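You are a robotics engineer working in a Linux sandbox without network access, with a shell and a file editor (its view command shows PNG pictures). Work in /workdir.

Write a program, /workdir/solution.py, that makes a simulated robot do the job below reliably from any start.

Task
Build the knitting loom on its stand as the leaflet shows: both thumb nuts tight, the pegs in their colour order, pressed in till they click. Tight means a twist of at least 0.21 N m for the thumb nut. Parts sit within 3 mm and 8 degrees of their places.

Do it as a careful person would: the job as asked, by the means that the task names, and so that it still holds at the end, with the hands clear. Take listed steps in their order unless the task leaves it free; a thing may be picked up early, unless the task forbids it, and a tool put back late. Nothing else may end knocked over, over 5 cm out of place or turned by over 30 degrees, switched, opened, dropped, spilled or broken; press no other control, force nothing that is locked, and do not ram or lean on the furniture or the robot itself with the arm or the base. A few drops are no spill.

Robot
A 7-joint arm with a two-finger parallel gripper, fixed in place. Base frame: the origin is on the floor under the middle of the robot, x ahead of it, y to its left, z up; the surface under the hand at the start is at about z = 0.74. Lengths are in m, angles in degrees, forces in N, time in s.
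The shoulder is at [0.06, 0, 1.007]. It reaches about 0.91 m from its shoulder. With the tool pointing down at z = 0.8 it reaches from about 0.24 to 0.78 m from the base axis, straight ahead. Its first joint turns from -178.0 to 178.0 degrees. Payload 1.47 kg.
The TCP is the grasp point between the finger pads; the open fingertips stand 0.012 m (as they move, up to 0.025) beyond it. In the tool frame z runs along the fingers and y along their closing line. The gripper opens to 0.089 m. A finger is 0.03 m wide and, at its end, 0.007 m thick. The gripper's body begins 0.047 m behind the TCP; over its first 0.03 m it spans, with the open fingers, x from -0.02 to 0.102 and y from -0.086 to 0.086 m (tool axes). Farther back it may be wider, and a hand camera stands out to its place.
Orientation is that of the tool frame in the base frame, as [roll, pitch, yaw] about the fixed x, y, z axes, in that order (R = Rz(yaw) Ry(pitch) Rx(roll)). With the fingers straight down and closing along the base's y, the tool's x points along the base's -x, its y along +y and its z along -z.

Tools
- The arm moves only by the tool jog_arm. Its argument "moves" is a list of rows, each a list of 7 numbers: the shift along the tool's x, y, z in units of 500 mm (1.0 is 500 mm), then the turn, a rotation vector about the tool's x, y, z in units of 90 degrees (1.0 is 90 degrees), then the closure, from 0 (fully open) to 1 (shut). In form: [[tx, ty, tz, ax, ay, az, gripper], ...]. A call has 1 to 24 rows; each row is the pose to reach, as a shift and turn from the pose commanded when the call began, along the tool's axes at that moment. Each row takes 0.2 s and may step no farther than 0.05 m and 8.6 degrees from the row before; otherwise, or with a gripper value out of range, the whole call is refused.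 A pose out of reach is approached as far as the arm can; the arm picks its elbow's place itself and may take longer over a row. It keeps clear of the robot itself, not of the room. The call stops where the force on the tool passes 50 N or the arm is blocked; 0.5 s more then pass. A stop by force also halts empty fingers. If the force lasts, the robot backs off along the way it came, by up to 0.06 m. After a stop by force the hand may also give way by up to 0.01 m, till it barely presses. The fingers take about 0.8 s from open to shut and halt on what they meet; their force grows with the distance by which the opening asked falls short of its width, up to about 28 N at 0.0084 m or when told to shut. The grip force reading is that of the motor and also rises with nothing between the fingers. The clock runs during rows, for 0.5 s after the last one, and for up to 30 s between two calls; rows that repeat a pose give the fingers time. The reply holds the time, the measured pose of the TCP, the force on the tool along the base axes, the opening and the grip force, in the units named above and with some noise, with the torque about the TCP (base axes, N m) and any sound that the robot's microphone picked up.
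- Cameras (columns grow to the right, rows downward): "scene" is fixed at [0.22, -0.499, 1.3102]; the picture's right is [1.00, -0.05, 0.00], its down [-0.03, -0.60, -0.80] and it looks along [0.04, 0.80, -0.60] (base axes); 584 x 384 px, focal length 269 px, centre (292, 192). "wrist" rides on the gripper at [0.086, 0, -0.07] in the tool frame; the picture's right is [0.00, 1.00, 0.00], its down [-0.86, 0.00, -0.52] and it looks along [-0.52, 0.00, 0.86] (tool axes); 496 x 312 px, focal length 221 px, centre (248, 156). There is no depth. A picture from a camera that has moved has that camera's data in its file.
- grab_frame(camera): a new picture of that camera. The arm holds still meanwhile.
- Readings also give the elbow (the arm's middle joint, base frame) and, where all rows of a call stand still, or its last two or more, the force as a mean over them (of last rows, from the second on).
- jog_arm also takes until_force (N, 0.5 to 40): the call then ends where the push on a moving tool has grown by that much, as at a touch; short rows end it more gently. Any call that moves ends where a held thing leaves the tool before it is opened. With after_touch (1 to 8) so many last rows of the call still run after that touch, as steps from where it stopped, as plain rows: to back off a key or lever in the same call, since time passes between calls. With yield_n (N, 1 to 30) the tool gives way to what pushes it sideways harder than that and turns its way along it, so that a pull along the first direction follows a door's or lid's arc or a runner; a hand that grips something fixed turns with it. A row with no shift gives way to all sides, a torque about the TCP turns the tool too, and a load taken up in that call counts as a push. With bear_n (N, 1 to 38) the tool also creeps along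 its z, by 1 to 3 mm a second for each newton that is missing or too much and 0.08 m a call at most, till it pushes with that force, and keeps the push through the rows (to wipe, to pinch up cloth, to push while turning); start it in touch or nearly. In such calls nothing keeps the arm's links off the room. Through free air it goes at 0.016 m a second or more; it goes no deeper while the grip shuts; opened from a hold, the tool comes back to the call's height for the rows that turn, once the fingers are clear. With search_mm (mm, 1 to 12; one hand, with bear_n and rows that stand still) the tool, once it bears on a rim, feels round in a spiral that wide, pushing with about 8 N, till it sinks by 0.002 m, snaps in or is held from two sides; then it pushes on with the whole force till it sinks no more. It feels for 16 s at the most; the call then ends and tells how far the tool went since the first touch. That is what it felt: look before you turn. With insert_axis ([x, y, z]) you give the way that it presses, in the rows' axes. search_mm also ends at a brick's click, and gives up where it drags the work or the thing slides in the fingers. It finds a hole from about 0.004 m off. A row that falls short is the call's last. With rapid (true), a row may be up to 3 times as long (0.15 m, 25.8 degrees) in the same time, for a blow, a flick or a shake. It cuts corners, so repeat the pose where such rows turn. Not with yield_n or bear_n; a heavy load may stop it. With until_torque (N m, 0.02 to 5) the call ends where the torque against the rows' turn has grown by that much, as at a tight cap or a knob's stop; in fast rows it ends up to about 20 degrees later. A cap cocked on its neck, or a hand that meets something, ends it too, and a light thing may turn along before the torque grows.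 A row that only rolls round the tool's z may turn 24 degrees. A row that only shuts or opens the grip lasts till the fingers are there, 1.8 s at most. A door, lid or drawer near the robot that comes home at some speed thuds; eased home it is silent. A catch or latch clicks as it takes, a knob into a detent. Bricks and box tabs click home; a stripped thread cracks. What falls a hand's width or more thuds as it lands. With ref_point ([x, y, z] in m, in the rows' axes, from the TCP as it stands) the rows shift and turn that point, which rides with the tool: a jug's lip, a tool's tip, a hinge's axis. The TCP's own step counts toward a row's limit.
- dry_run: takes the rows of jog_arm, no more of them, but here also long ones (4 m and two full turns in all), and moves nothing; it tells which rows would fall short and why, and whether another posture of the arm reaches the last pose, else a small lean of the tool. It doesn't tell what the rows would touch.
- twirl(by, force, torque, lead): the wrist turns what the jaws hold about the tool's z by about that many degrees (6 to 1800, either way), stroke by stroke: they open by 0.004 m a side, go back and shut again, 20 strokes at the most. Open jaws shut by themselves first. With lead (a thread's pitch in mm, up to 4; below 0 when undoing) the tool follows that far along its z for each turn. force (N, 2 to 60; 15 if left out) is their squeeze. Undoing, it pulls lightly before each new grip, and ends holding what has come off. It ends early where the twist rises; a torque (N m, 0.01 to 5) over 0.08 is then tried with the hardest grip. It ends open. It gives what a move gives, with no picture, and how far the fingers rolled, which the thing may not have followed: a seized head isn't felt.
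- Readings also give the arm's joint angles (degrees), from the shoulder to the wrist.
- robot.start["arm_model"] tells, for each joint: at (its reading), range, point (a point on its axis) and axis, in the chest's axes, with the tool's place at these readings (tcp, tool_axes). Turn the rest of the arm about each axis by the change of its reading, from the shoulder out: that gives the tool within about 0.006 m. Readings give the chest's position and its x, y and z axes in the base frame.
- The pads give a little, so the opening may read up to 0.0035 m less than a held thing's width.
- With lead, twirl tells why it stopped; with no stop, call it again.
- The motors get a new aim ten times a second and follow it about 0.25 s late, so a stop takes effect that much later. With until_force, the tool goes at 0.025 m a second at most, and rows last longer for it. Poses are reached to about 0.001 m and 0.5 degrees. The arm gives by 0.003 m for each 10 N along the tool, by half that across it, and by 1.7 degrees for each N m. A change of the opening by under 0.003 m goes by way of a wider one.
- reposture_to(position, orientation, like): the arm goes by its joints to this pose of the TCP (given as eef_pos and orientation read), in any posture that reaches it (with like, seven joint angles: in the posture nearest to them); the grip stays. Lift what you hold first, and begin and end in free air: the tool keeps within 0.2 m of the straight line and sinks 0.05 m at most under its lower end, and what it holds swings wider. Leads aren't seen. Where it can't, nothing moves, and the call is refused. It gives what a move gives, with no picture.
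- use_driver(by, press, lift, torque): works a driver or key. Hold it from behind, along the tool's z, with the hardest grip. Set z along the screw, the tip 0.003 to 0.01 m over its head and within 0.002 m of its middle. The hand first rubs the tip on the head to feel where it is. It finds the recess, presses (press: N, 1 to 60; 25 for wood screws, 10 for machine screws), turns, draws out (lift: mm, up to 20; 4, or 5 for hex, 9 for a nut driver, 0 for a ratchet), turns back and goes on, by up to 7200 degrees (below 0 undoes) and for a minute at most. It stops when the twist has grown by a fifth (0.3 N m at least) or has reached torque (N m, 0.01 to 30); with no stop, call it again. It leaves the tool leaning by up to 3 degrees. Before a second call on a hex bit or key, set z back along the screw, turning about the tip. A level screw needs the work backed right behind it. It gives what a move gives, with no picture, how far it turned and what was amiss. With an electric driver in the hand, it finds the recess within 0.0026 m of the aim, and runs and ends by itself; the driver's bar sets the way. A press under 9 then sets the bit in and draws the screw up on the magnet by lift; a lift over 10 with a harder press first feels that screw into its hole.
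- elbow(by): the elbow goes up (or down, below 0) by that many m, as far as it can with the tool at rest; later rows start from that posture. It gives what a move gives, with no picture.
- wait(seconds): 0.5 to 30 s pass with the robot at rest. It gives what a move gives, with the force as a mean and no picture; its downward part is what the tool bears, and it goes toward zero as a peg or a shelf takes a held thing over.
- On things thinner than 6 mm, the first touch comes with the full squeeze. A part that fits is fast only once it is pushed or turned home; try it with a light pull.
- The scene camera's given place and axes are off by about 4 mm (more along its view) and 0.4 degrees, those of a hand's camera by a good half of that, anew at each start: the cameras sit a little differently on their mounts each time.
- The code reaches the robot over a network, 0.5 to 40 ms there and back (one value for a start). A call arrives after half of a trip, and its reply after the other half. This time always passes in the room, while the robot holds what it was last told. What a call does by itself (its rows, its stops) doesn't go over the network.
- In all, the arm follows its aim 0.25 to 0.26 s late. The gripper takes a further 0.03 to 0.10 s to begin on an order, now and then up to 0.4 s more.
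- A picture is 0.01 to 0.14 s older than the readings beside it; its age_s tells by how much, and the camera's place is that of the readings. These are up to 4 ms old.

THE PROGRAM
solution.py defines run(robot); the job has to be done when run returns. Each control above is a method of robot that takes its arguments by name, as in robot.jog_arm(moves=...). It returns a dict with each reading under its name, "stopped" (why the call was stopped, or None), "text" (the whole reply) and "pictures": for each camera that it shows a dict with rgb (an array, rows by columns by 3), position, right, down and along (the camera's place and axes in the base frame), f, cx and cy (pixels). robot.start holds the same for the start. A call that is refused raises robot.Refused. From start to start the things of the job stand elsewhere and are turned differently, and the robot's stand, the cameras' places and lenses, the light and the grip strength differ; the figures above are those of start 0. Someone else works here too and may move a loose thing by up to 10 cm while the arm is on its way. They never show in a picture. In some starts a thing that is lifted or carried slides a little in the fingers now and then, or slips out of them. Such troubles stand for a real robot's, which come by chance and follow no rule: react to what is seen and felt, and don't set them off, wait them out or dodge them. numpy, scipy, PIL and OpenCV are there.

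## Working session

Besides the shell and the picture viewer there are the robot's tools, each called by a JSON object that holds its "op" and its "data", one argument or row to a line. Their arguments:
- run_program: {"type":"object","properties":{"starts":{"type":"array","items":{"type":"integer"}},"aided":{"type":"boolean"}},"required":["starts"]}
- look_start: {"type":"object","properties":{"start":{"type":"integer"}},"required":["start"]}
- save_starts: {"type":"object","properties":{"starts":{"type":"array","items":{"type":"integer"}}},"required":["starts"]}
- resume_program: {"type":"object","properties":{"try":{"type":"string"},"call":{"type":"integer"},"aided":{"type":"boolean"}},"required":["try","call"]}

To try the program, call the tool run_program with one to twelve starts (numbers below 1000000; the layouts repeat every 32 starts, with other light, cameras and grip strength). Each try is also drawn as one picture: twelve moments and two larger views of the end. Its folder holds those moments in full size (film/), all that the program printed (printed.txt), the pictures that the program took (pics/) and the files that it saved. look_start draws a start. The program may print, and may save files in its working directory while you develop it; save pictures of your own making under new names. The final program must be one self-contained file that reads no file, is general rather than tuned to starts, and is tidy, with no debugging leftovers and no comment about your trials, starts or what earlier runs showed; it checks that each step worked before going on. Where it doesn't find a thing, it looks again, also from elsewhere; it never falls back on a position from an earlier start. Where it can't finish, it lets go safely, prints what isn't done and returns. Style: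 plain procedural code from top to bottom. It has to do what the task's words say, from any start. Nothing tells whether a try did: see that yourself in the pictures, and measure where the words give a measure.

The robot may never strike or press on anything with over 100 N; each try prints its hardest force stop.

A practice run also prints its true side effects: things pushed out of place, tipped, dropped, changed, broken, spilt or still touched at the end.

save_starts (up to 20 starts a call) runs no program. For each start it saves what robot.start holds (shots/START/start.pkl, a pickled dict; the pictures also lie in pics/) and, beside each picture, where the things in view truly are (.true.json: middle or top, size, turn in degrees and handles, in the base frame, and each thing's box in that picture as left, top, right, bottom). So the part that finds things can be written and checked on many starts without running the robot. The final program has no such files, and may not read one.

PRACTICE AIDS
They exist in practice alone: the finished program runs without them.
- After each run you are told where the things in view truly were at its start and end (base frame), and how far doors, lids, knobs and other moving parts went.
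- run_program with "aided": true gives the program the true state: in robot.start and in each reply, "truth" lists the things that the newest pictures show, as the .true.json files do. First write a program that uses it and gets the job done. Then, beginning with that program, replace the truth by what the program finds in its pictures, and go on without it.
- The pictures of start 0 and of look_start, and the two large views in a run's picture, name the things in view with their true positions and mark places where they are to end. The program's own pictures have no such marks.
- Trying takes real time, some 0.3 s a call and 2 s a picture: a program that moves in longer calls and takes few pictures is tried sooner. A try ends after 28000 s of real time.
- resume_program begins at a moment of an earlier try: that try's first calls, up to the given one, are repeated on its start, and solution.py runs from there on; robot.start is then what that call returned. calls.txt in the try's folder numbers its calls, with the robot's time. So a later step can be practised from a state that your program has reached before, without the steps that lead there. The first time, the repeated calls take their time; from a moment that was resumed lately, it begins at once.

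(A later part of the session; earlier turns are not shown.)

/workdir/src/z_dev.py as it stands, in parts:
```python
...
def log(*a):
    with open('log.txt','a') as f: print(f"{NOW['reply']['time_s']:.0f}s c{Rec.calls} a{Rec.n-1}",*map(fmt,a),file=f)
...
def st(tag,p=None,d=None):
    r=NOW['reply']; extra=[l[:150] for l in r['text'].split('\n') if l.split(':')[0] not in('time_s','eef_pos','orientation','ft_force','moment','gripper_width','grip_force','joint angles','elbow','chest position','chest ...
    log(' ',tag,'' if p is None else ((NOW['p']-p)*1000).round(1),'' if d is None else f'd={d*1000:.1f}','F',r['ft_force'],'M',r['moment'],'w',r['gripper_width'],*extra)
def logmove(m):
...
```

```bash
cd /workdir; cat > lg.sh <<'E'
# lg.sh folder : compact log
sed -e 's/the force on the tool changed by as much as was asked.*//' -e 's/stopped in row/row/' -e 's/ \+/ /g' -e 's/, /,/g' -e 's/ M \[[^]]*\]//' $1/log.txt | cut -c1-${2:-170}
E
sh lg.sh runs/023_start73; echo; sh lg.sh runs/023_start83
```

```text
88s c61 a19 PUSH ppeg(0.150,-0.011,0.016 t86 az109) [ 0. 70. 0.] 12 real 189
106s c66 a20 confirm ppeg(0.150,-0.011,0.016 t86 az109) [ 0.06 -0.32 0. ] 0.15 0.93 0.94
112s c70 a20 plough [-0.1 0.5 0.2] F [0.0,-0.7,-0.5] w 0.01
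114s c71 a20 pushed [-31.8 -30.2 0.8] F [0.6,-0.3,-0.1] w 0.01 row 8: 
124s c80 a22 search 0 2 17
124s c80 a22 PUSH ppeg(0.151,-0.001,0.016 t90 az102) [ 7.33 -33.2 0. ] 45 real 242
142s c85 a23 confirm ppeg(0.151,-0.001,0.016 t90 az102) [0.55 0.13 0. ] 0.07 0.71 0.04
148s c90 a23 plough [-0.7 0.5 2. ] F [-1.5,-1.6,4.1] w 0.01
150s c91 a23 pushed [17. 27.5 1.6] F [1.6,-1.1,0.4] w 0.01 row 3: 
159s c101 a25 search 0 2 17
159s c101 a25 TROUBLE a peg can't be pushed
159s c101 a25 PUSH ppeg(0.151,0.000,0.015 t88 az102) [ 0. 64. 0.] 12 real 290
174s c105 a26 confirm ppeg(0.151,0.000,0.015 t88 az102) [-0.49 -0.93 0. ] 0.12 0.94 0.94
179s c109 a26 plough [0.4 0.2 0.2] F [0.3,0.2,0.0] w 0.01
181s c110 a26 pushed [-26.2 -28.8 0.9] F [0.4,-0.3,2.1] w 0.01 row 8: 
192s c121 a28 search 0 2 17
192s c121 a28 PUSH ppeg(0.150,0.010,0.016 t88 az97) [ 3.95 -33.77 0. ] 45 real 338
210s c125 a29 confirm ppeg(0.150,0.010,0.016 t88 az97) [0.9 0.44 0. ] 0.00 0.81 0.08
225s c139 a31 search 0 2 17
225s c139 a31 TROUBLE a peg can't be pushed
225s c139 a31 PUSH ppeg(0.150,0.010,0.015 t87 az96) [ 0. 64. 0.] 25 real 388
240s c143 a32 confirm ppeg(0.150,0.010,0.015 t87 az96) [-0.06 -0.31 0. ] 0.60 0.93 0.94
249s c151 a32 plough [ 0.1 -0.7 -0.6] F [0.2,-0.5,0.6] w 0.01
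250s c152 a32 pushed [-33.4 -35.5 1.4] F [-0.5,-1.3,3.4] w 0.00 row 6: 
261s c163 a34 search 0 2 17
267s c169 a36 stand [0.06 0.58 0. ] 0.29 0.98 1.84
267s c169 a36 MOVE wsleeve(-0.193,-0.074,0.037 t0 az-87) lean 0 w 20 open 30 -> wsleeve(-0.103,0.050,0.054 t0 az-64) built 63 real 441
272s c173 a37 confirm wsleeve(-0.193,-0.074,0.037 t0 az-87) [0.66 0.09 0. ] 0.00 0.82 0.98
279s c179 a37 at [-0.1 0.4 1.1] F [-0.1,-0.5,-0.6] w 0.03
280s c180 a37 shut [-0.4 -0.1 1.3] F [-0.8,-0.1,0.5] w 0.02
285s c185 a38 held (0.81 0.84 0.97) [ 2.64 -0.48 -2.99] 0.95
285s c185 a38 hover stand 0.31 0.98 0.99
288s c188 a38 over [ 0.5 0.2 -0. ] F [0.3,0.3,-0.4] w 0.02
291s c189 a38 down [ 0.7 -0.4 -11.6] d=8.6 F [-0.1,-0.5,-0.2] w 0.02
296s c191 a38 lower d=0.3 F [0.9,-0.3,0.9] w 0.02 row 6: 
297s c192 a38 open F [-0.7,0.0,-0.2] w 0.03
304s c199 a40 stand [ 0.16 -0.08 0. ] 0.01 0.98 1.72
304s c199 a40 MOVE wsleeve(0.364,0.088,0.028 t0 az42) lean -15 w 20 open 30 -> wsleeve(0.107,0.051,0.054 t0 az-58) built 165 real 495
311s c203 a41 confirm wsleeve(0.364,0.088,0.028 t0 az42) [-0.52 0.13 0. ] 0.00 0.87 0.99
318s c207 a41 at [-0.2 -0.4 0.4] F [-0.3,0.3,-0.4] w 0.03
319s c208 a41 shut [-0.2 -0.3 0.4] F [0.4,0.0,1.2] w 0.02
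323s c212 a42 held (0.78 0.85 1.01) [ 2.72 -0.4 0.05] 0.48
323s c212 a42 hover stand 0.53 0.98 0.89
325s c214 a42 over [0.1 0.4 0.6] F [-0.7,0.6,0.1] w 0.02
327s c215 a42 down [ 0.1 0.1 -3.2] d=0.2 F [-0.6,0.2,0.4] w 0.02 row 8: 
328s c217 a43 held (0.79 0.87 1.00) [ 2.49 -0.28 0.26] 0.30
330s c220 a43 over [ 0.4 -0.2 0.1] F [0.2,-0.5,0.5] w 0.02
333s c221 a43 down [-0.4 -0.1 -9.6] d=6.6 F [0.0,0.6,-0.4] w 0.02
337s c223 a43 lower d=59.2 F [1.1,-0.3,-0.4] w 0.02
342s c226 a43 lower d=1.0 F [-0.2,0.0,0.3] w 0.02 row 5: 
343s c227 a43 open F [-0.5,0.4,-0.6] w 0.03
351s c234 a45 stand [0.1 0.47 0. ] 0.20 0.98 1.67
351s c234 a45 MOVE wring(-0.316,0.030,0.015 t7 az179) lean 0 w 31 open 46 -> wring(0.002,0.051,0.089 t0 az-51) built 76 real 566
360s c240 a46 at [ 0.1 0. -0.2] F [0.5,0.8,0.3] w 0.05
361s c241 a46 shut [-0.1 0. -0.3] F [0.0,0.2,-0.3] w 0.03
366s c246 a47 held 9 [-1.04 -0.42 -0.48] 0.42
366s c246 a47 hover stand 1.38 0.99 0.35
368s c248 a47 over [ 0.2 0.5 -0.1] F [-0.4,0.1,-0.8] w 0.03
371s c249 a47 down [ -1.5 -0.2 -11.5] d=8.4 F [1.2,0.2,-0.8] w 0.03
373s c251 a47 lower d=0.7 F [1.2,-0.1,0.0] w 0.03 row 5: 
374s c252 a47 open F [-0.5,-1.4,-0.3] w 0.04
382s c259 a49 stand [0.1 0.06 0. ] 0.03 0.98 0.79
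382s c259 a49 ring 20 [-0.92 -0.65 0.46] -0.17
382s c259 a49 MOVE ynut(-0.050,-0.084,0.016 t0 az-96) lean 0 w 28 open 38 -> ynut(-0.103,0.050,0.103 t0 az-44) built 76 real 611
388s c264 a50 confirm ynut(-0.050,-0.084,0.016 t0 az-96) [ 0.08 -1.91 0. ] 0.00 0.88 1.02
392s c266 a50 at [-0.4 -0.1 0.1] F [0.3,-0.3,0.1] w 0.04
394s c267 a50 shut [-0.4 -0.2 0.1] F [0.1,0.4,-0.2] w 0.03
395s c268 a50 TROUBLE the nut isn't in the grip
407s c279 a52 search 0 2 17

104s c70 a21 stand [-0.15 -0.14 0. ] -0.20 0.98 1.80
104s c70 a21 MOVE wsleeve(-0.135,-0.053,0.037 t0 az60) lean 0 w 20 open 30 -> wsleeve(0.107,0.050,0.054 t0 az-64) built 63 real 195
109s c74 a22 confirm wsleeve(-0.135,-0.053,0.037 t0 az60) [-0.03 0.23 0. ] 0.00 0.81 0.99
115s c79 a22 at [0.1 0.1 0.7] F [0.3,-0.2,-1.2] w 0.03
117s c80 a22 shut [-0. -0.2 0.3] F [-0.3,-0.5,0.1] w 0.02
120s c84 a23 held (0.84 0.87 0.96) [ 2.04 -0.31 -2.29] 0.83
120s c84 a23 hover stand 0.49 0.98 0.98
122s c86 a23 over [ 0.5 0.2 -0.4] F [0.3,0.1,-0.1] w 0.02
125s c87 a23 down [ 0.9 0.2 -11.4] d=8.4 F [-0.6,-0.4,-0.2] w 0.02
130s c89 a23 lower d=48.2 F [2.4,0.6,-0.3] w 0.02
135s c92 a23 lower d=-0.4 F [0.7,-0.6,1.2] w 0.02 row 8: 
137s c93 a23 open F [0.0,0.1,-0.6] w 0.03
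144s c100 a25 stand [-1. -0.5 0. ] -0.41 0.98 1.67
144s c100 a25 MOVE wsleeve(0.110,-0.071,0.037 t0 az-27) lean 0 w 20 open 30 -> wsleeve(-0.103,0.049,0.054 t0 az-62) built 63 real 259
148s c104 a26 confirm wsleeve(0.110,-0.071,0.037 t0 az-27) [ 0.18 -0.73 0. ] 0.00 0.82 0.87
153s c107 a26 at [0.1 0.5 0.1] F [-1.1,0.2,0.4] w 0.03
155s c108 a26 shut [0.1 0.5 0.1] F [-0.2,-0.3,-0.4] w 0.02
159s c112 a27 held (0.75 0.77 1.02) [ 1.88 0.79 -1.26] 1.39
159s c112 a27 hover stand 0.68 0.98 0.96
164s c117 a27 over [-0.2 0.5 -0.2] F [0.2,-1.1,-0.8] w 0.02
167s c118 a27 down [ -0.2 -0.4 -11.8] d=8.8 F [-1.0,0.1,0.0] w 0.02
173s c120 a27 lower d=0.1 F [0.5,0.9,0.7] w 0.02 row 10: 
174s c121 a27 open F [0.1,0.2,-0.5] w 0.03
181s c128 a29 stand [0.27 0.44 0. ] -0.19 0.98 1.62
181s c128 a29 MOVE wring(-0.331,-0.017,0.015 t4 az178) lean 0 w 31 open 46 -> wring(0.001,0.049,0.089 t0 az-60) built 69 real 317
195s c139 a30 at [ 0.4 -0.2 -0.5] F [0.7,-0.6,0.7] w 0.05
197s c140 a30 shut [ 0.4 -0.2 -0.3] F [-0.1,0.5,-0.6] w 0.03
202s c145 a31 held 9 [-0.64 -0.25 -0.1 ] 0.12
202s c145 a31 hover stand 1.33 0.99 0.35
203s c146 a31 over [-0. -0.5 -0.1] F [-0.6,-0.4,-0.3] w 0.03
206s c147 a31 down [ -0.4 -0.2 -10. ] d=6.9 F [0.4,0.0,-1.1] w 0.03
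209s c149 a31 lower d=0.5 F [-0.7,0.0,1.2] w 0.03 row 7: 
210s c150 a31 open F [0.2,-1.2,0.1] w 0.04
217s c157 a33 stand [-0.25 -0.01 0. ] 0.05 0.98 0.77
217s c157 a33 ring 19 [0.34 0.01 0.16] -0.03
217s c157 a33 MOVE ynut(0.252,-0.113,0.016 t0 az84) lean 0 w 28 open 38 -> ynut(-0.104,0.050,0.103 t0 az-56) built 73 real 372
221s c161 a34 confirm ynut(0.252,-0.113,0.016 t0 az84) [-0.1 -0.76 0. ] 0.00 0.86 1.03
229s c167 a34 at [0.8 0.4 1. ] F [0.0,0.1,-0.1] w 0.04
230s c168 a34 shut [0.9 0.3 0. ] F [-0.2,0.8,0.0] w 0.03
235s c173 a35 held (0.88 0.91 1.01) [ 0.9 0.51 -1.99] 1.57
235s c173 a35 hover stand 0.46 0.98 0.51
240s c178 a35 over [-0.8 0.3 -0.7] F [0.0,-0.6,-0.5] w 0.03
243s c179 a35 down [ -0.5 0.9 -12. ] d=9.0 F [1.7,-1.5,-0.1] w 0.03
245s c180 a35 lower d=0.3 F [1.3,-0.9,3.6] w 0.03
246s c181 a35 open F [-0.8,0.4,-0.2] w 0.04
305s c190 a35 twirl [-0.3 0.2 -3.2] F [0.7,0.6,0.5] w 0.04 fingers rolled: 900.0 strokes: 6
366s c191 a35 twirl [-1. 0.3 -6.7] F [0.2,-0.1,0.3] w 0.04 fingers rolled: 890.0 strokes: 6
412s c192 a35 twirl [-0.8 0.5 -8.5] F [-0.3,0.1,-0.6] w 0.04 fingers rolled: 403.0 strokes: 5 stopped: the twist at the wrist rose to the torque asked for
420s c200 a37 stand [-0.19 0.26 0. ] -0.00 0.98 0.79
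420s c200 a37 ring 17 [0.06 0.02 0.17] -0.01
420s c200 a37 MOVE ynut(-0.119,-0.161,0.007 t0 az90) lean 0 w 28 open 38 -> ynut(0.106,0.048,0.103 t0 az-53) built 80 real 735
424s c204 a38 confirm ynut(-0.119,-0.161,0.007 t0 az90) [0.93 0.09 0. ] 0.00 0.91 1.02
428s c207 a38 at [-0.3 -0.2 -0.1] F [-0.2,-0.1,-0.6] w 0.04
430s c208 a38 shut [-0.3 -0.2 -0.1] F [0.2,-0.4,-0.7] w 0.03
435s c213 a39 held (0.90 0.93 1.00) [ 1.48 0.21 -1.67] 1.44
435s c213 a39 hover stand 0.12 0.97 0.51
439s c218 a39 over [-0.5 0.6 -0.5] F [-0.6,0.3,-0.9] w 0.03
441s c219 a39 down [ 1.3 -0.2 -3.4] d=0.4 F [-0.2,-0.7,0.7] w 0.03 row 9: 
442s c221 a40 held (0.91 0.92 1.00) [ 0.33 0.34 -0.82] 1.43
446s c226 a40 over [ 0.1 -0.4 -0.1] F [0.7,-0.7,0.5] w 0.03
448s c227 a40 down [-0.8 1.2 -2.7] d=-0.3 F [-0.6,0.8,0.8] w 0.03 row 8: 
452s c233 a40 over [ 0.6 -0.5 0.6] F [0.0,0.3,-0.5] w 0.03
454s c234 a40 down [-0.2 0.5 -2.4] d=-0.6 F [-0.1,-0.7,0.7] w 0.03 row 8: 
456s c236 a40 over [-0.4 -0.1 -0.1] F [0.3,0.2,0.0] w 0.03
458s c237 a40 down [ 0.9 -1.1 -4.1] d=1.1 F [2.7,0.9,-1.6] w 0.03 row 8: 
459s c239 a41 held (0.91 0.93 1.00) [ 0.21 -0.38 -0.06] 1.24
464s c245 a41 over [ 0.8 -0.2 0.1] F [-0.1,-0.3,-0.3] w 0.03
466s c246 a41 down [-0.2 1.4 -2.8] d=-0.2 F [-2.6,0.4,1.2] w 0.03 row 8: 
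469s c251 a41 over [0.1 0.4 0.2] F [-0.1,0.5,-0.8] w 0.03
472s c252 a41 down [ 0.3 -1. -10.5] d=7.5 F [1.1,-2.4,-0.4] w 0.03
474s c253 a41 lower d=1.4 F [1.0,-1.4,0.2] w 0.03 row 5: 
475s c254 a41 open F [0.7,0.2,0.0] w 0.04
543s c260 a41 twirl [-1.2 -0.7 -3.1] F [-0.9,-0.4,-0.4] w 0.04 fingers rolled: 900.0 strokes: 7
604s c261 a41 twirl [-0.5 -0.5 -6.8] F [-0.6,0.0,-0.2] w 0.04 fingers rolled: 900.0 strokes: 7
642s c262 a41 twirl [-0.4 -0.6 -8.7] F [-0.5,-0.4,-0.5] w 0.04 fingers rolled: 408.0 strokes: 5 stopped: the twist at the wrist rose to the torque asked for
649s c270 a43 stand [ 0.34 -0.39 0. ] -0.10 0.98 0.79
649s c270 a43 ring 17 [-0.01 0.05 0.09] 0.09
649s c270 a43 MOVE ppeg(0.334,-0.000,0.024 t0 az-90) lean 0 w 14 open 24 -> ppeg(0.015,-0.004,0.110 t0 az-49) built 62 real 1239
656s c275 a44 confirm ppeg(0.334,-0.000,0.024 t0 az-90) [-1.6 -0.18 0. ] 0.00 0.94 0.99
662s c280 a44 at [ 0.4 -0.3 -0.4] F [1.0,0.3,0.0] w 0.02
663s c281 a44 shut [ 0.4 -0.3 -0.4] F [0.4,0.2,0.1] w 0.01
668s c286 a45 held (0.79 0.83 0.95) [ 1.32 -0.57 -2.28] 1.60
668s c286 a45 hover stand 0.15 0.98 0.33
668s c286 a45 ring 10 [0.27 0.39 0.03] 0.03
671s c288 a45 over [ 0.2 -0.1 -0.3] F [0.7,0.4,-0.5] w 0.01
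674s c289 a45 down [-0. -0.2 -9. ] d=6.0 F [-1.2,-2.0,5.6] w 0.01
676s c290 a45 press d=-1.5 F [-1.6,0.3,8.7] w 0.01 heard: snap
679s c292 a45 open F [0.2,-0.4,0.2] w 0.02
680s c293 a45 MOVE ppeg(0.319,0.097,0.024 t0 az-148) lean -15 w 14 open 24 -> ppeg(-0.012,0.103,0.110 t0 az-49) built 102 real 1295
685s c297 a46 confirm ppeg(0.319,0.097,0.024 t0 az-148) [-0.74 -0.17 0. ] 0.00 0.89 1.03
690s c300 a46 at [-0. 0.1 0.2] F [0.1,-0.5,0.0] w 0.02
692s c301 a46 shut [-0.1 -0.4 -0.3] F [0.1,1.2,0.2] w 0.01
696s c305 a47 held (0.89 0.93 1.00) [-0.37 0.23 -0.34] 0.31
696s c305 a47 hover stand 0.59 0.97 0.36
696s c305 a47 ring 5 [-0.18 -0.45 0.05] 0.02
701s c310 a47 over [ 0.4 -0.1 -0.1] F [0.0,-0.2,0.1] w 0.01
704s c311 a47 down [ 0.3 -0.1 -8.7] d=5.6 F [0.6,-0.4,4.2] w 0.01
706s c312 a47 press d=1.9 F [-1.5,-1.7,11.3] w 0.01
709s c313 a47 press d=-2.0 F [-2.0,-0.7,17.3] w 0.01 heard: snap
712s c315 a47 open F [-0.3,-0.5,0.0] w 0.02
713s c316 a47 MOVE ppeg(0.289,0.145,0.024 t0 az-75) lean -30 w 14 open 24 -> ppeg(0.055,0.063,0.110 t0 az-49) built 107 real 1358
718s c320 a48 confirm ppeg(0.289,0.145,0.024 t0 az-75) [-0.97 -0.31 0. ] 0.00 0.92 1.05
723s c323 a48 at [-0.4 -0.1 -0. ] F [0.7,-0.2,-0.4] w 0.02
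724s c324 a48 shut [-0.4 0. -0. ] F [0.8,-0.2,0.1] w 0.01
728s c328 a49 held (0.88 0.91 1.03) [-0.47 0.31 0.14] 0.29
728s c328 a49 hover stand 0.86 0.98 0.34
728s c328 a49 ring 6 [ 0.21 0.41 -0.04] -0.04
731s c330 a49 over [-0.2 -0.2 -0.1] F [0.4,0.2,0.2] w 0.01
734s c331 a49 down [ 0.8 -0.5 -8.5] d=5.4 F [-0.8,1.8,4.1] w 0.01
737s c332 a49 press d=1.8 F [-0.5,0.3,12.3] w 0.01
740s c333 a49 press d=-2.0 F [-3.0,-0.2,18.4] w 0.01 heard: snap
742s c335 a49 open F [0.4,-0.1,0.4] w 0.02
744s c336 a49 MOVE ppeg(0.145,-0.078,0.016 t86 az-12) lean 45 w 11 open 24 -> ppeg(0.278,-0.075,0.035 t0 az0) rest 205 real 1430
753s c341 a50 confirm ppeg(0.145,-0.078,0.016 t86 az-12) [ 0.07 -0.37 0. ] 0.06 0.90 0.94
759s c345 a50 at [-0.2 -0.2 -0.3] F [-0.2,0.1,0.1] w 0.02
760s c346 a50 shut [-0.1 -0.2 0.1] F [0.4,0.8,0.6] w 0.01
767s c350 a51 held (0.73 0.88 0.92) [-0.12 -1.24 1.1 ] 0.47
772s c355 a51 over [ 0.1 -0.3 -0.7] F [0.1,0.6,-0.6] w 0.01
775s c356 a51 down [ -0.5 -1.2 -11.6] d=8.6 F [0.2,0.4,-0.7] w 0.01
776s c357 a51 lower d=0.4 F [0.7,0.9,-0.4] w 0.01 row 3: 
778s c358 a51 open F [0.3,-0.1,0.4] w 0.02
778s c359 a51 MOVE ppeg(0.278,-0.075,0.035 t0 az0) lean 0 w 14 open 24 -> ppeg(-0.052,0.036,0.110 t0 az-49) built 62 real 1483
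784s c364 a52 confirm ppeg(0.278,-0.075,0.035 t0 az0) [-0.73 -0.95 0. ] 0.00 0.86 0.99
791s c370 a52 at [0.5 0. 0. ] F [-0.2,0.6,0.0] w 0.02
792s c371 a52 shut [ 0.5 0.1 -0.1] F [-0.4,-0.4,0.6] w 0.01
797s c376 a53 held (0.80 0.85 0.96) [ 0.87 0.99 -0.58] 0.66
797s c376 a53 hover stand 0.93 0.97 0.48
797s c376 a53 ring 8 [ 0.15 -0.13 0.24] 0.03
803s c381 a53 over [ 0.2 0.1 -0.3] F [0.0,-0.5,0.4] w 0.01
806s c382 a53 down [ 0.5 0.9 -8.1] d=5.1 F [-1.9,0.9,3.7] w 0.01
808s c383 a53 press d=-0.9 F [-2.2,-0.6,9.7] w 0.01 heard: snap
810s c385 a53 open F [0.3,-0.5,-1.3] w 0.02
```

```bash
cd /workdir && sed -i "s/r\['gripper_width'\],/f\"{r['gripper_width']*1000:.1f}\",/" src/z_dev.py; sh lg.sh runs/023_start64 | grep -v -e ' at \[' -e ' open ' -e ' over ' -e 'hover' -e ' shut ' | tail -n +18; echo; sh lg.sh runs/023_start71 | grep -v -e ' at \[' -e ' open F' -e ' over ' -e 'hover' -e ' shut '
```

```text
193s c145 a31 down [ 0.7 -0.6 -2.4] d=-0.6 F [0.6,0.4,0.4] w 0.02 row 8: 
198s c150 a31 down [ 0.6 0.8 -2.5] d=-0.5 F [0.3,0.0,0.5] w 0.02 row 7: 
199s c152 a32 held (0.81 0.82 0.91) [-1. 0.01 0.03] 0.79
206s c159 a32 down [ 0.3 -0.2 -2.5] d=-0.5 F [-1.1,-0.6,1.1] w 0.02 row 7: 
210s c162 a32 down [ 0.5 1.1 -2.7] d=-0.3 F [-0.6,-1.1,0.6] w 0.02 row 9: 
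216s c169 a32 down [ 0.8 -1.2 -2.7] d=-0.3 F [-0.6,-0.4,-0.1] w 0.02 row 6: 
221s c173 a32 down [ 0.9 -0.6 -9. ] d=6.0 F [-0.2,-0.4,-0.3] w 0.02
224s c175 a32 lower d=69.3 F [0.0,1.0,-0.5] w 0.02 row 5: 
229s c178 a32 lower d=59.6 F [-0.1,-0.5,-0.6] w 0.02
234s c181 a32 lower d=0.9 F [0.4,0.9,1.4] w 0.02 row 7: 
243s c189 a34 stand [-0.83 -0.24 0. ] 0.44 0.98 1.65
248s c193 a35 confirm wsleeve(-0.098,-0.163,0.028 t0 az-94) [-0.13 -0.06 0. ] 0.00 0.88 0.98
259s c201 a36 held (0.79 0.84 1.02) [ 2.63 1.65 -1.88] 0.76
263s c203 a36 down [ 0.4 0.2 -11.4] d=8.4 F [-0.1,0.1,-0.8] w 0.02
269s c205 a36 lower d=-0.1 F [0.0,1.7,3.0] w 0.02
277s c213 a38 stand [ 0.35 -0.18 0. ] 0.12 0.99 1.60
294s c225 a40 held 9 [ 1.38 -0.83 -0.21] 0.61
300s c230 a40 down [ 0.4 0.1 -10.9] d=7.7 F [-0.4,0.8,-1.3] w 0.03
304s c232 a40 lower d=0.3 F [0.1,-0.5,0.3] w 0.03 row 8: 
314s c240 a42 stand [-0.13 0.4 -0. ] 0.09 0.98 0.77
314s c240 a42 ring 20 [ 0.64 -0.61 0.25] -0.21
319s c244 a43 confirm ynut(-0.011,-0.177,0.007 t0 az-166) [-0.11 0.22 0. ] 0.00 0.91 1.02
332s c255 a44 held (0.87 0.90 1.00) [ 0.21 1.27 -0.4 ] 1.90
339s c261 a44 down [ -0. 0.1 -10.8] d=7.8 F [-0.6,1.9,-1.1] w 0.03
340s c262 a44 lower d=0.8 F [-0.8,0.2,-1.0] w 0.03 row 4: 
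408s c269 a44 twirl [-0.8 -0.3 -2.4] F [-0.2,-0.3,0.2] w 0.04 fingers rolled: 900.0 strokes: 7
470s c270 a44 twirl [-1.3 -0.7 -4.5] F [0.2,0.4,0.5] w 0.04 fingers rolled: 900.0 strokes: 7
507s c271 a44 twirl [-0.6 -0.4 -5.6] F [0.6,0.1,-0.3] w 0.04 fingers rolled: 392.0 strokes: 5 stopped: the twist at the wrist rose to the torque asked for
515s c279 a46 stand [ 0.23 -0.98 -0. ] 0.27 0.98 0.79
515s c279 a46 ring 19 [-0.07 0.27 -0.13] -0.01
520s c283 a47 confirm ynut(0.038,-0.171,0.007 t0 az-83) [-0.2 0.17 0. ] 0.00 0.93 1.01
531s c291 a48 held (0.88 0.94 0.99) [ 1.88 1.23 -1.31] 1.45
537s c297 a48 down [-0.6 0.9 -3.8] d=0.8 F [0.2,-0.3,-0.5] w 0.03 row 10: 
538s c299 a49 held (0.88 0.93 1.00) [ 0.47 1.14 -0.83] 2.39
544s c303 a49 down [ -0. -0.3 -10.9] d=7.9 F [-0.3,-0.7,-0.9] w 0.03
545s c304 a49 lower d=1.4 F [1.1,0.0,-2.2] w 0.03 row 4: 
604s c312 a49 twirl [-1.3 0.1 -1.6] F [0.3,-0.4,0.3] w 0.04 fingers rolled: 900.0 strokes: 6
666s c313 a49 twirl [-1.5 0.6 -4.2] F [-0.3,0.8,-1.2] w 0.04 fingers rolled: 900.0 strokes: 6
712s c314 a49 twirl [-1.3 0.6 -4.6] F [0.1,-0.2,0.0] w 0.04 fingers rolled: 395.0 strokes: 5 stopped: the twist at the wrist rose to the torque asked for
720s c322 a51 stand [-0.08 0.42 -0. ] -0.07 0.98 0.77
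720s c322 a51 ring 18 [0.08 0.07 0.06] 0.10
725s c326 a52 confirm ppeg(0.156,-0.168,0.024 t0 az-172) [-0.62 -0.19 0. ] 0.00 0.94 0.99
736s c335 a53 held (0.82 0.87 0.95) [ 1.23 -0.22 -2.68] 1.92
736s c335 a53 ring 7 [-0.22 -0.08 -0.1 ] 0.05
742s c338 a53 down [ 0. 0.1 -8.4] d=5.4 F [-1.4,0.8,3.8] w 0.01
745s c339 a53 press d=-1.4 F [-1.4,0.9,9.2] w 0.01 heard: snap
754s c346 a54 confirm ppeg(0.260,0.193,0.024 t0 az-139) [-0.54 -0.33 -0. ] 0.00 0.93 1.05
765s c354 a55 held (0.70 0.90 1.02) [-2.13 0.9 -1.22] 1.55
765s c354 a55 ring 8 [0.02 0.02 0.01] -0.02
772s c357 a55 down [-1.5 -0.8 -7.9] d=4.8 F [0.4,-0.4,4.7] w 0.01
774s c358 a55 press d=-1.0 F [-0.8,-1.5,11.4] w 0.01 heard: snap
785s c365 a56 confirm ppeg(0.131,-0.067,0.016 t87 az-145) [-0.58 -0.09 0. ] 0.00 0.93 0.97
795s c372 a56 TROUBLE the arm refused a move (it found no way there; nothing moved)
800s c376 a57 held (0.75 0.85 1.00) [ 0.95 1.76 -0.68] 1.84
806s c379 a57 lower d=0.8 F [0.5,-0.5,0.4] w 0.01 row 6: 
816s c388 a59 search 0 2 17
820s c390 a59 TROUBLE the arm refused a move (it found no way there; nothing moved)

88s c63 a19 PUSH ypeg(0.270,0.006,0.017 t90 az29) [34. -0. 0.] 0 real 168
106s c67 a20 confirm ypeg(0.270,0.006,0.017 t90 az29) [ 0.42 0.05 -0. ] 1.16 0.90 0.93
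112s c71 a20 plough [-0.3 0.2 0.6] F [0.3,-0.3,-0.2] w 0.01
115s c72 a20 pushed [ 1.1 -0.5 0.6] F [-0.4,-0.3,-0.1] w 0.01
124s c82 a22 search 0 2 17
132s c88 a24 stand [-0.32 0.46 0. ] 0.49 0.98 1.78
132s c88 a24 MOVE wsleeve(-0.002,-0.172,0.028 t0 az-74) lean 0 w 20 open 30 -> wsleeve(0.107,0.050,0.054 t0 az-58) built 73 real 218
136s c92 a25 confirm wsleeve(-0.002,-0.172,0.028 t0 az-74) [-0.09 0.25 0. ] 0.00 0.87 0.99
146s c99 a26 held (0.83 0.84 1.02) [ 1.33 -0.63 -0.37] 0.90
151s c103 a26 down [ 0.4 1. -3.6] d=0.6 F [1.2,-0.6,0.7] w 0.02 row 10: 
152s c105 a27 held (0.80 0.85 1.02) [ 0.64 -1.12 -0.66] 0.44
160s c112 a27 down [ -0.4 -0.4 -10.5] d=7.5 F [1.0,-0.2,0.5] w 0.02
163s c114 a27 lower d=69.3 F [0.5,-0.7,1.2] w 0.02 row 4: 
166s c117 a27 lower d=68.9 F [1.9,0.2,-0.7] w 0.02 row 5: 
170s c120 a27 lower d=68.9 F [0.4,-0.2,0.6] w 0.02 row 5: 
171s c122 a27 TROUBLE the sleeve sticks on its way down
176s c126 a28 held (0.65 0.76 1.02) [ 1.86 -0.31 3.59] 2.40
181s c128 a28 lower d=-0.7 F [-0.2,0.0,0.3] w 0.02 row 8: 
193s c138 a30 search 0 2 17
201s c145 a32 stand [ 0.04 -0.01 0. ] -0.01 0.98 1.78
201s c145 a32 MOVE wsleeve(-0.201,-0.067,0.037 t0 az83) lean 0 w 20 open 30 -> wsleeve(0.107,0.050,0.054 t0 az-55) built 62 real 328
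206s c149 a33 confirm wsleeve(-0.201,-0.067,0.037 t0 az83) [-0.34 -0.17 0. ] 0.00 0.82 1.01
216s c157 a34 held (0.79 0.84 1.02) [ 0.09 -0.61 -1.24] 0.58
220s c159 a34 down [ 0.6 -0.5 -10.2] d=7.2 F [1.6,-0.7,0.3] w 0.02
226s c161 a34 lower d=0.3 F [1.0,0.1,1.4] w 0.02 row 6: 
235s c169 a36 stand [-0.05 1.3 0. ] 0.40 0.98 1.65
235s c169 a36 MOVE wsleeve(-0.190,-0.174,0.011 t89 az-93) lean 120 w 20 open 30 -> wsleeve(-0.104,0.050,0.054 t0 az-51) built 180 real 386
241s c173 a37 confirm wsleeve(-0.190,-0.174,0.011 t89 az-93) [1.12 0.94 0.01] 0.16 0.89 0.98
254s c183 a38 held (0.77 0.86 1.00) [ 3.8 -1.01 -3.47] 1.96
258s c186 a38 down [-0.8 -0.3 -2.9] d=-0.1 F [-1.5,0.2,0.7] w 0.02 row 8: 
259s c188 a39 held (0.76 0.83 1.00) [ 1.52 -0.76 0.99] 0.42
264s c193 a39 down [-0.1 -0.1 -3.4] d=0.3 F [-0.1,-1.2,-0.3] w 0.02 row 8: 
268s c197 a39 down [-0.2 0.1 -2.5] d=-0.3 F [-0.8,-0.2,0.2] w 0.02 row 5: 
272s c200 a39 down [ 0.6 0. -2.1] d=-0.9 F [0.4,0.3,0.1] w 0.02 row 6: 
272s c202 a40 held (0.83 0.83 1.00) [ 0.07 0.27 -0.27] 0.54
278s c207 a40 down [ -0.1 0.7 -11.2] d=8.1 F [-0.5,-0.3,0.3] w 0.02
284s c209 a40 lower d=1.7 F [0.2,0.6,0.7] w 0.02 row 6: 
293s c217 a42 stand [-0.13 -0.22 0. ] -0.02 0.98 1.59
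293s c217 a42 MOVE wring(-0.297,0.036,0.016 t0 az147) lean 0 w 31 open 46 -> wring(0.001,0.051,0.089 t0 az-51) built 70 real 481
312s c232 a44 held 9 [-1.01 1.07 0.11] 0.19
316s c234 a44 down [ 0.2 0. -11.4] d=8.5 F [0.5,-0.3,-1.8] w 0.03
319s c236 a44 lower d=12.5 F [-0.3,0.5,1.6] w 0.03 row 5: 
322s c239 a44 lower d=12.6 F [0.0,0.2,1.2] w 0.03 row 3: 
325s c242 a44 lower d=11.9 F [-0.5,-0.7,0.7] w 0.03 row 3: 
327s c244 a44 TROUBLE the ring sticks on its way down
331s c249 a45 held 9 [ 0.09 -0.98 -1.95] 1.36
336s c252 a45 lower d=4.9 F [0.1,0.5,0.8] w 0.03 row 5: 
338s c254 a45 lower d=4.9 F [-0.8,0.2,1.1] w 0.03 row 5: 
341s c257 a45 lower d=4.7 F [-0.3,-1.2,1.0] w 0.03 row 4: 
348s c262 a46 held 9 [2.46 1.2 0.36] 2.57
354s c265 a46 lower d=3.5 F [-0.4,-0.7,1.4] w 0.03 row 6: 
356s c267 a46 lower d=3.9 F [-0.3,0.6,0.3] w 0.03 row 5: 
358s c269 a46 lower d=3.9 F [-0.5,-0.3,0.0] w 0.03 row 6: 
374s c281 a48 search 0 2 17
380s c287 a50 stand [0.03 0.18 0. ] 0.25 0.98 1.66
380s c287 a50 MOVE wring(-0.380,-0.029,0.012 t3 az-179) lean 0 w 31 open 46 -> wring(0.001,0.051,0.089 t0 az-48) built 74 real 614
396s c299 a52 held 9 [1.24 0.52 0.3 ] 0.31
401s c302 a52 down [ 0.5 0.2 -9.7] d=6.6 F [-0.7,-2.5,-0.9] w 0.03
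403s c304 a52 lower d=13.2 F [-0.3,-0.6,0.2] w 0.03 row 4: 
407s c307 a52 lower d=12.7 F [0.6,0.0,0.1] w 0.03 row 5: 
410s c310 a52 lower d=11.9 F [-0.5,-0.3,-0.1] w 0.03 row 4: 
412s c312 a52 TROUBLE the ring sticks on its way down
420s c317 a53 held 9 [-2.56 -0.88 -2.23] 1.27
424s c319 a53 lower d=5.3 F [-0.3,0.3,0.0] w 0.03 row 3: 
426s c321 a53 lower d=5.3 F [-0.2,-0.3,-0.3] w 0.03 row 3: 
429s c324 a53 lower d=5.1 F [-0.3,-0.3,0.8] w 0.03 row 3: 
434s c329 a54 held 9 [-0.02 0.37 0.38] 0.07
438s c331 a54 lower d=4.9 F [-0.1,0.2,-0.3] w 0.03 row 5: 
441s c334 a54 lower d=5.1 F [-0.6,1.2,0.9] w 0.03 row 5: 
444s c337 a54 lower d=5.2 F [-1.0,0.2,0.9] w 0.03 row 4: 
460s c349 a56 search 0 2 17
```

```bash
cd /workdir && for s in 77 66; do sh lg.sh runs/023_start$s | grep -v -e ' at \[' -e ' open F' -e ' over ' -e 'hover' -e ' shut ' -e ' stand ' -e twirl; echo; done
```

```text
87s c62 a19 MOVE wsleeve(0.152,-0.125,0.037 t0 az160) lean 0 w 20 open 30 -> wsleeve(-0.103,0.050,0.054 t0 az-64) built 62 real 159
93s c66 a20 confirm wsleeve(0.152,-0.125,0.037 t0 az160) [-0.22 -0.11 0. ] 0.00 0.85 0.97
103s c73 a21 held (0.79 0.86 0.91) [ 2.31 0.69 -2.32] 1.39
107s c76 a21 down [ -0.2 0.8 -10.9] d=7.9 F [-0.2,-0.2,0.3] w 0.02
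112s c78 a21 lower d=59.0 F [-0.9,0.9,-0.1] w 0.02
117s c81 a21 lower d=0.4 F [-2.8,0.6,0.0] w 0.02 row 8: 
126s c89 a23 MOVE wsleeve(-0.129,-0.170,0.011 t88 az91) lean 120 w 20 open 30 -> wsleeve(0.107,0.051,0.054 t0 az-54) built 173 real 230
132s c93 a24 confirm wsleeve(-0.129,-0.170,0.011 t88 az91) [-0.93 -0.31 0.01] 0.30 0.87 0.97
145s c103 a25 held (0.72 0.85 0.98) [ 4.95 1.72 -1.17] 2.18
150s c107 a25 down [ 0.2 0.4 -3.9] d=0.8 F [-0.2,-0.8,1.8] w 0.02 row 8: 
151s c109 a26 held (0.72 0.82 0.98) [3.09 1.81 2.12] 3.66
154s c112 a26 down [ 0.3 0.5 -1.9] d=-1.1 F [0.0,0.4,-0.8] w 0.02 row 8: 
157s c115 a26 down [-0.8 -1.1 -1.8] d=-1.2 F [0.0,0.2,0.9] w 0.02 row 5: 
162s c119 a26 down [ -0.4 -0. -11.3] d=8.3 F [-0.2,-0.1,0.1] w 0.02
168s c121 a26 lower d=2.0 F [2.9,-1.7,1.5] w 0.02 row 7: 
176s c129 a28 MOVE wring(-0.270,-0.074,0.016 t0 az-169) lean 0 w 31 open 46 -> wring(0.002,0.050,0.089 t0 az-46) built 67 real 320
191s c141 a30 held 9 [ 1.18 0.49 -0.1 ] 0.16
198s c147 a30 down [ 0.1 0.4 -10.8] d=7.9 F [0.0,0.1,-0.6] w 0.03
201s c149 a30 lower d=6.0 F [-0.4,-0.2,-0.5] w 0.03 row 4: 
204s c152 a30 lower d=6.0 F [0.3,-0.2,0.0] w 0.03 row 4: 
207s c155 a30 lower d=6.5 F [-0.3,-0.8,1.3] w 0.03 row 5: 
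208s c157 a30 TROUBLE the ring sticks on its way down
215s c161 a31 held 9 [-1.87 -1.52 -1. ] 3.63
221s c163 a31 lower d=0.0 F [0.3,0.1,-0.6] w 0.03 row 8: 
230s c172 a33 search 0 2 17
237s c178 a35 MOVE wring(-0.379,-0.110,0.007 t0 az-171) lean 0 w 31 open 46 -> wring(0.002,0.050,0.089 t0 az-41) built 67 real 419
256s c194 a37 held 9 [ 2.16 -1.28 0.09] 0.03
263s c199 a37 down [ -0.5 0.3 -10.3] d=7.3 F [1.5,-1.1,0.1] w 0.03
266s c201 a37 lower d=13.6 F [0.5,0.1,0.7] w 0.03 row 5: 
271s c204 a37 lower d=6.2 F [0.0,-0.1,0.5] w 0.03 row 11: 
275s c207 a37 lower d=-0.7 F [0.9,-0.6,1.5] w 0.03
284s c215 a39 ring 20 [-0.6 0.05 0.23] 0.04
284s c215 a39 MOVE ynut(0.306,-0.014,0.016 t0 az-107) lean 0 w 28 open 38 -> ynut(-0.360,-0.110,0.007 t0 az0) rest 133 real 491
292s c219 a40 confirm ynut(0.306,-0.014,0.016 t0 az-107) [-1.13 0.18 0. ] 0.00 0.86 1.02
308s c231 a41 held (0.77 0.88 1.00) [-1.01 1.83 -1.52] 2.34
313s c234 a41 lower d=0.1 F [-1.1,-0.7,-0.2] w 0.03 row 7: 
323s c243 a43 search 0 2 17
330s c249 a45 ring 20 [0.35 0.32 0.06] 0.05
330s c249 a45 MOVE ynut(-0.357,-0.110,0.007 t0 az-120) lean 0 w 28 open 38 -> ynut(-0.103,0.050,0.103 t0 az-29) built 71 real 549
335s c253 a46 confirm ynut(-0.357,-0.110,0.007 t0 az-120) [ 0.07 -0.71 0. ] 0.00 0.91 1.02
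345s c261 a47 held (0.84 0.91 1.00) [ 2.02 1.6 -1.03] 1.53
348s c263 a47 down [ 0.6 0.2 -3. ] d=0.0 F [0.1,-0.5,1.3] w 0.03 row 8: 
349s c265 a48 held (0.85 0.91 1.00) [ 1.3 1.35 -0.45] 2.11
357s c272 a48 down [ -0.1 -0.1 -10.8] d=7.8 F [0.8,0.0,-0.1] w 0.03
358s c273 a48 lower d=1.0 F [0.0,1.4,0.7] w 0.03 row 6: 
532s c293 a50 ring 20 [-0.43 -0.32 -0.12] -0.06
532s c293 a50 MOVE ynut(-0.024,-0.147,0.011 t50 az-85) lean 45 w 28 open 38 -> ynut(-0.260,-0.090,0.016 t0 az0) rest 179 real 921
541s c297 a51 confirm ynut(-0.024,-0.147,0.011 t50 az-85) [-0.34 0.08 0. ] 0.01 0.93 0.80
552s c305 a52 held (0.86 0.89 0.89) [-0.33 1.16 -0.05] 1.57
557s c307 a52 lower d=-0.5 F [1.6,2.1,2.4] w 0.03
568s c316 a54 search 0 2 17
575s c323 a56 ring 18 [ 0.36 0.32 -0.18] 0.16
575s c323 a56 MOVE ynut(-0.257,-0.089,0.016 t0 az-58) lean 0 w 28 open 38 -> ynut(0.107,0.050,0.103 t0 az-17) built 70 real 991
580s c327 a57 confirm ynut(-0.257,-0.089,0.016 t0 az-58) [-0.7 -0.8 0. ] 0.00 0.84 1.02
591s c336 a58 held (0.86 0.93 1.00) [ 1.8 1.42 -1.27] 1.90
598s c342 a58 down [ -0.7 0.7 -10.7] d=7.7 F [-2.3,0.0,0.2] w 0.03
599s c343 a58 lower d=0.4 F [-3.3,-1.1,0.7] w 0.03 row 5: 
773s c359 a60 ring 20 [-0.28 -0.35 0.11] -0.21
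773s c359 a60 MOVE ppeg(0.359,-0.058,0.024 t0 az-71) lean 0 w 14 open 24 -> ppeg(0.054,0.065,0.109 t0 az-11) built 62 real 1386
779s c363 a61 confirm ppeg(0.359,-0.058,0.024 t0 az-71) [-1.19 0.41 0. ] 0.00 0.94 0.99
790s c371 a62 held (0.78 0.83 0.96) [-1.36 0.85 -0.16] 1.65
790s c371 a62 ring 8 [-0.01 0.2 -0. ] -0.04
796s c374 a62 down [ 0.3 0.6 -8. ] d=5.0 F [0.1,2.0,0.4] w 0.01 row 12: 
799s c375 a62 press d=0.1 F [-3.2,0.8,7.0] w 0.01 heard: snap
802s c378 a62 MOVE ppeg(0.121,-0.182,0.024 t1 az-59) lean 0 w 14 open 24 -> ppeg(0.016,-0.003,0.109 t0 az-11) built 62 real 1436
807s c382 a63 confirm ppeg(0.121,-0.182,0.024 t1 az-59) [-0.61 0.24 0. ] 0.01 0.94 0.99
817s c389 a64 held (0.78 0.85 0.96) [ 0.39 0.69 -0.76] 1.14
817s c389 a64 ring 8 [-0.1 -0.24 0.04] 0.04
823s c391 a64 down [ 1.3 0.8 -7.2] d=4.2 F [-1.4,-1.3,4.6] w 0.01
826s c392 a64 press d=-0.2 F [-1.3,-0.1,11.4] w 0.01 heard: snap
829s c395 a64 MOVE ppeg(0.348,0.070,0.024 t0 az-95) lean -15 w 14 open 24 -> ppeg(-0.013,0.103,0.109 t0 az-11) built 103 real 1484
835s c399 a65 confirm ppeg(0.348,0.070,0.024 t0 az-95) [-0.85 0.03 0. ] 0.00 0.93 1.03
846s c407 a66 held (0.76 0.93 0.99) [-0.51 0.5 -0.08] 1.74
846s c407 a66 ring 5 [ 0.25 0.02 -0.03] 0.00
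853s c410 a66 down [-0.8 -0.2 -8.3] d=5.2 F [-0.5,1.2,3.5] w 0.01
855s c411 a66 press d=-0.0 F [0.1,0.2,8.7] w 0.01 heard: snap

99s c64 a19 MOVE wsleeve(0.097,-0.084,0.037 t0 az-48) lean 0 w 20 open 30 -> wsleeve(-0.103,0.050,0.054 t0 az-49) built 63 real 191
104s c68 a20 confirm wsleeve(0.097,-0.084,0.037 t0 az-48) [-0.62 -0.16 0. ] 0.00 0.81 0.93
117s c78 a21 held (0.75 0.81 0.96) [ 2.84 -1.68 -3.49] 0.66
121s c80 a21 down [ 0.1 -0.5 -11.9] d=8.9 F [1.1,-0.7,0.9] w 0.02
125s c82 a21 lower d=59.1 F [0.3,-1.5,-0.1] w 0.02
131s c85 a21 lower d=-0.7 F [3.1,-0.9,1.2] w 0.02 row 9: 
140s c93 a23 MOVE wsleeve(0.172,-0.135,0.037 t0 az-153) lean 0 w 20 open 30 -> wsleeve(0.106,0.051,0.054 t0 az-48) built 64 real 263
145s c97 a24 confirm wsleeve(0.172,-0.135,0.037 t0 az-153) [-0.27 0.17 0. ] 0.00 0.85 0.99
155s c104 a25 held (0.76 0.86 1.01) [ 3.27 -0.97 -1.93] 1.17
158s c106 a25 down [ 0.6 0.6 -3.7] d=0.7 F [-1.2,-0.3,-0.8] w 0.02 row 9: 
159s c108 a26 held (0.76 0.85 1.01) [ 3.19 -0.66 -1.29] 1.84
165s c113 a26 down [ 1. -0. -11.7] d=8.7 F [-0.1,0.5,-0.1] w 0.02
170s c115 a26 lower d=1.6 F [-0.4,0.2,0.6] w 0.02 row 6: 
179s c123 a28 MOVE wring(-0.283,-0.026,0.016 t0 az-132) lean 0 w 31 open 46 -> wring(0.002,0.051,0.089 t0 az-44) built 74 real 330
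196s c136 a30 held 9 [ 0.79 0.74 -0.38] 0.12
201s c140 a30 down [ 0.1 0.3 -10. ] d=6.8 F [-2.2,-2.9,0.2] w 0.03
205s c142 a30 lower d=3.5 F [0.3,-0.1,-1.0] w 0.03
208s c144 a30 lower d=0.0 F [-0.3,1.5,0.4] w 0.03 row 8: 
217s c152 a32 ring 19 [-0.68 -0.94 0.21] -0.08
217s c152 a32 MOVE ynut(0.022,-0.176,0.007 t0 az27) lean 0 w 28 open 38 -> ynut(-0.103,0.051,0.103 t0 az-41) built 89 real 394
222s c156 a33 confirm ynut(0.022,-0.176,0.007 t0 az27) [-0.49 0.31 0. ] 0.00 0.92 1.02
234s c165 a34 held (0.74 0.89 0.99) [ 2.37 -1.42 1.24] 1.75
239s c169 a34 down [ 0. -0. -0.2] d=-2.8 F [-0.3,-0.7,-0.4] w 0.03 row 4: 
240s c171 a35 held (0.76 0.88 0.99) [ 0.89 -1.62 2.14] 2.50
244s c174 a35 down [ 0.7 -0. -10.9] d=7.9 F [-0.1,-0.1,-0.2] w 0.03
245s c175 a35 lower d=1.4 F [-1.4,-0.8,-0.5] w 0.03 row 3: 
418s c191 a37 ring 19 [-0.1 -0.06 0.08] -0.07
418s c191 a37 MOVE ynut(-0.110,-0.176,0.007 t0 az72) lean 0 w 28 open 38 -> ynut(0.106,0.053,0.103 t0 az-37) built 94 real 774
423s c195 a38 confirm ynut(-0.110,-0.176,0.007 t0 az72) [-0.04 -0.08 0. ] 0.00 0.90 1.02
435s c206 a39 held (0.89 0.91 0.97) [ 1.26 -0.62 -0.95] 1.41
440s c210 a39 down [ 0.8 -0.2 -1.4] d=-1.6 F [-0.5,0.1,0.6] w 0.03 row 6: 
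441s c212 a40 held (0.87 0.90 0.99) [-0.77 -1.35 0.9 ] 2.07
445s c216 a40 down [ 0.2 -0.2 -3.4] d=0.4 F [-0.3,0.0,-0.8] w 0.03 row 7: 
451s c223 a40 down [-0.2 -0.7 -2.5] d=-0.5 F [0.3,1.0,-0.3] w 0.03 row 6: 
455s c227 a40 down [-0. -0.3 -2.9] d=-0.1 F [0.2,-0.5,0.5] w 0.03 row 7: 
456s c229 a41 held (0.91 0.91 0.98) [-0.35 0.14 0.1 ] 1.36
463s c236 a41 down [-0.9 0.1 -3.4] d=0.4 F [0.2,0.5,0.4] w 0.03 row 8: 
467s c240 a41 down [ 0.5 -1.5 -3. ] d=-0.0 F [-0.4,-0.4,1.0] w 0.03 row 8: 
473s c247 a41 down [ 0.6 -0.8 -2.6] d=-0.4 F [-0.5,-0.3,0.4] w 0.03 row 6: 
476s c250 a41 down [-0.5 0.3 -2.4] d=-0.6 F [-0.8,-0.3,0.2] w 0.03 row 5: 
477s c252 a41 TROUBLE the nut doesn't go in
482s c257 a42 held (0.81 0.88 1.00) [1.35 0.09 0.43] 1.58
488s c259 a42 lower d=0.9 F [-0.1,0.2,0.3] w 0.03 row 6: 
501s c271 a44 search 0 2 17
507s c277 a46 ring 20 [ 0.47 0.31 -0.13] 0.00
507s c277 a46 MOVE ynut(-0.421,-0.088,0.007 t0 az-12) lean 0 w 28 open 38 -> ynut(0.106,0.052,0.103 t0 az-36) built 72 real 942
512s c281 a47 confirm ynut(-0.421,-0.088,0.007 t0 az-12) [-0.13 -0.48 0. ] 0.00 0.90 1.02
527s c293 a48 held (0.89 0.93 0.97) [ 0.91 -0.88 -0.53] 1.31
531s c296 a48 down [-0.3 0.2 -1. ] d=-2.0 F [0.8,-0.5,0.9] w 0.03 row 5: 
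532s c298 a49 held (0.88 0.91 0.99) [-0.71 -0.98 1.32] 1.92
537s c301 a49 down [ -0.2 -0.4 -11. ] d=8.0 F [1.4,0.1,-0.8] w 0.03
538s c302 a49 lower d=1.3 F [0.2,-1.0,0.1] w 0.03 row 3: 
711s c318 a51 ring 18 [-0.39 -0.37 0.17] -0.05
711s c318 a51 MOVE ppeg(0.328,-0.046,0.024 t0 az-106) lean 0 w 14 open 24 -> ppeg(0.015,-0.003,0.109 t0 az-33) built 63 real 1395
716s c322 a52 confirm ppeg(0.328,-0.046,0.024 t0 az-106) [-1.43 0.15 0. ] 0.00 0.94 0.99
726s c329 a53 held (0.77 0.89 0.96) [ 0.85 -0.7 -0.37] 1.32
726s c329 a53 ring 9 [-0.13 0.38 -0.12] -0.02
731s c332 a53 down [ 0.7 0.1 -3. ] d=0.0 F [0.1,0.2,0.9] w 0.01 row 9: 
732s c334 a54 held (0.75 0.86 0.73) [ 0.66 -0.8 -0.08] 0.91
740s c341 a54 down [-0.3 0.2 -7.5] d=4.5 F [-2.0,-0.9,5.2] w 0.01
743s c342 a54 press d=-0.3 F [-1.1,-0.6,12.4] w 0.01 heard: snap
746s c345 a54 MOVE ppeg(0.355,-0.106,0.024 t0 az-31) lean 0 w 14 open 24 -> ppeg(0.053,0.065,0.109 t0 az-33) built 60 real 1467
750s c349 a55 confirm ppeg(0.355,-0.106,0.024 t0 az-31) [-1.25 0.18 0. ] 0.00 0.96 0.98
764s c361 a56 held (0.86 0.93 0.88) [-0.15 -0.52 0.7 ] 0.35
764s c361 a56 ring 8 [ 0.05 -0.38 -0.05] 0.02
772s c367 a56 down [ 0.5 -0.5 -7.8] d=4.8 F [0.6,-0.2,3.9] w 0.01
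774s c368 a56 press d=-1.0 F [0.4,-1.4,10.6] w 0.01 heard: snap
```

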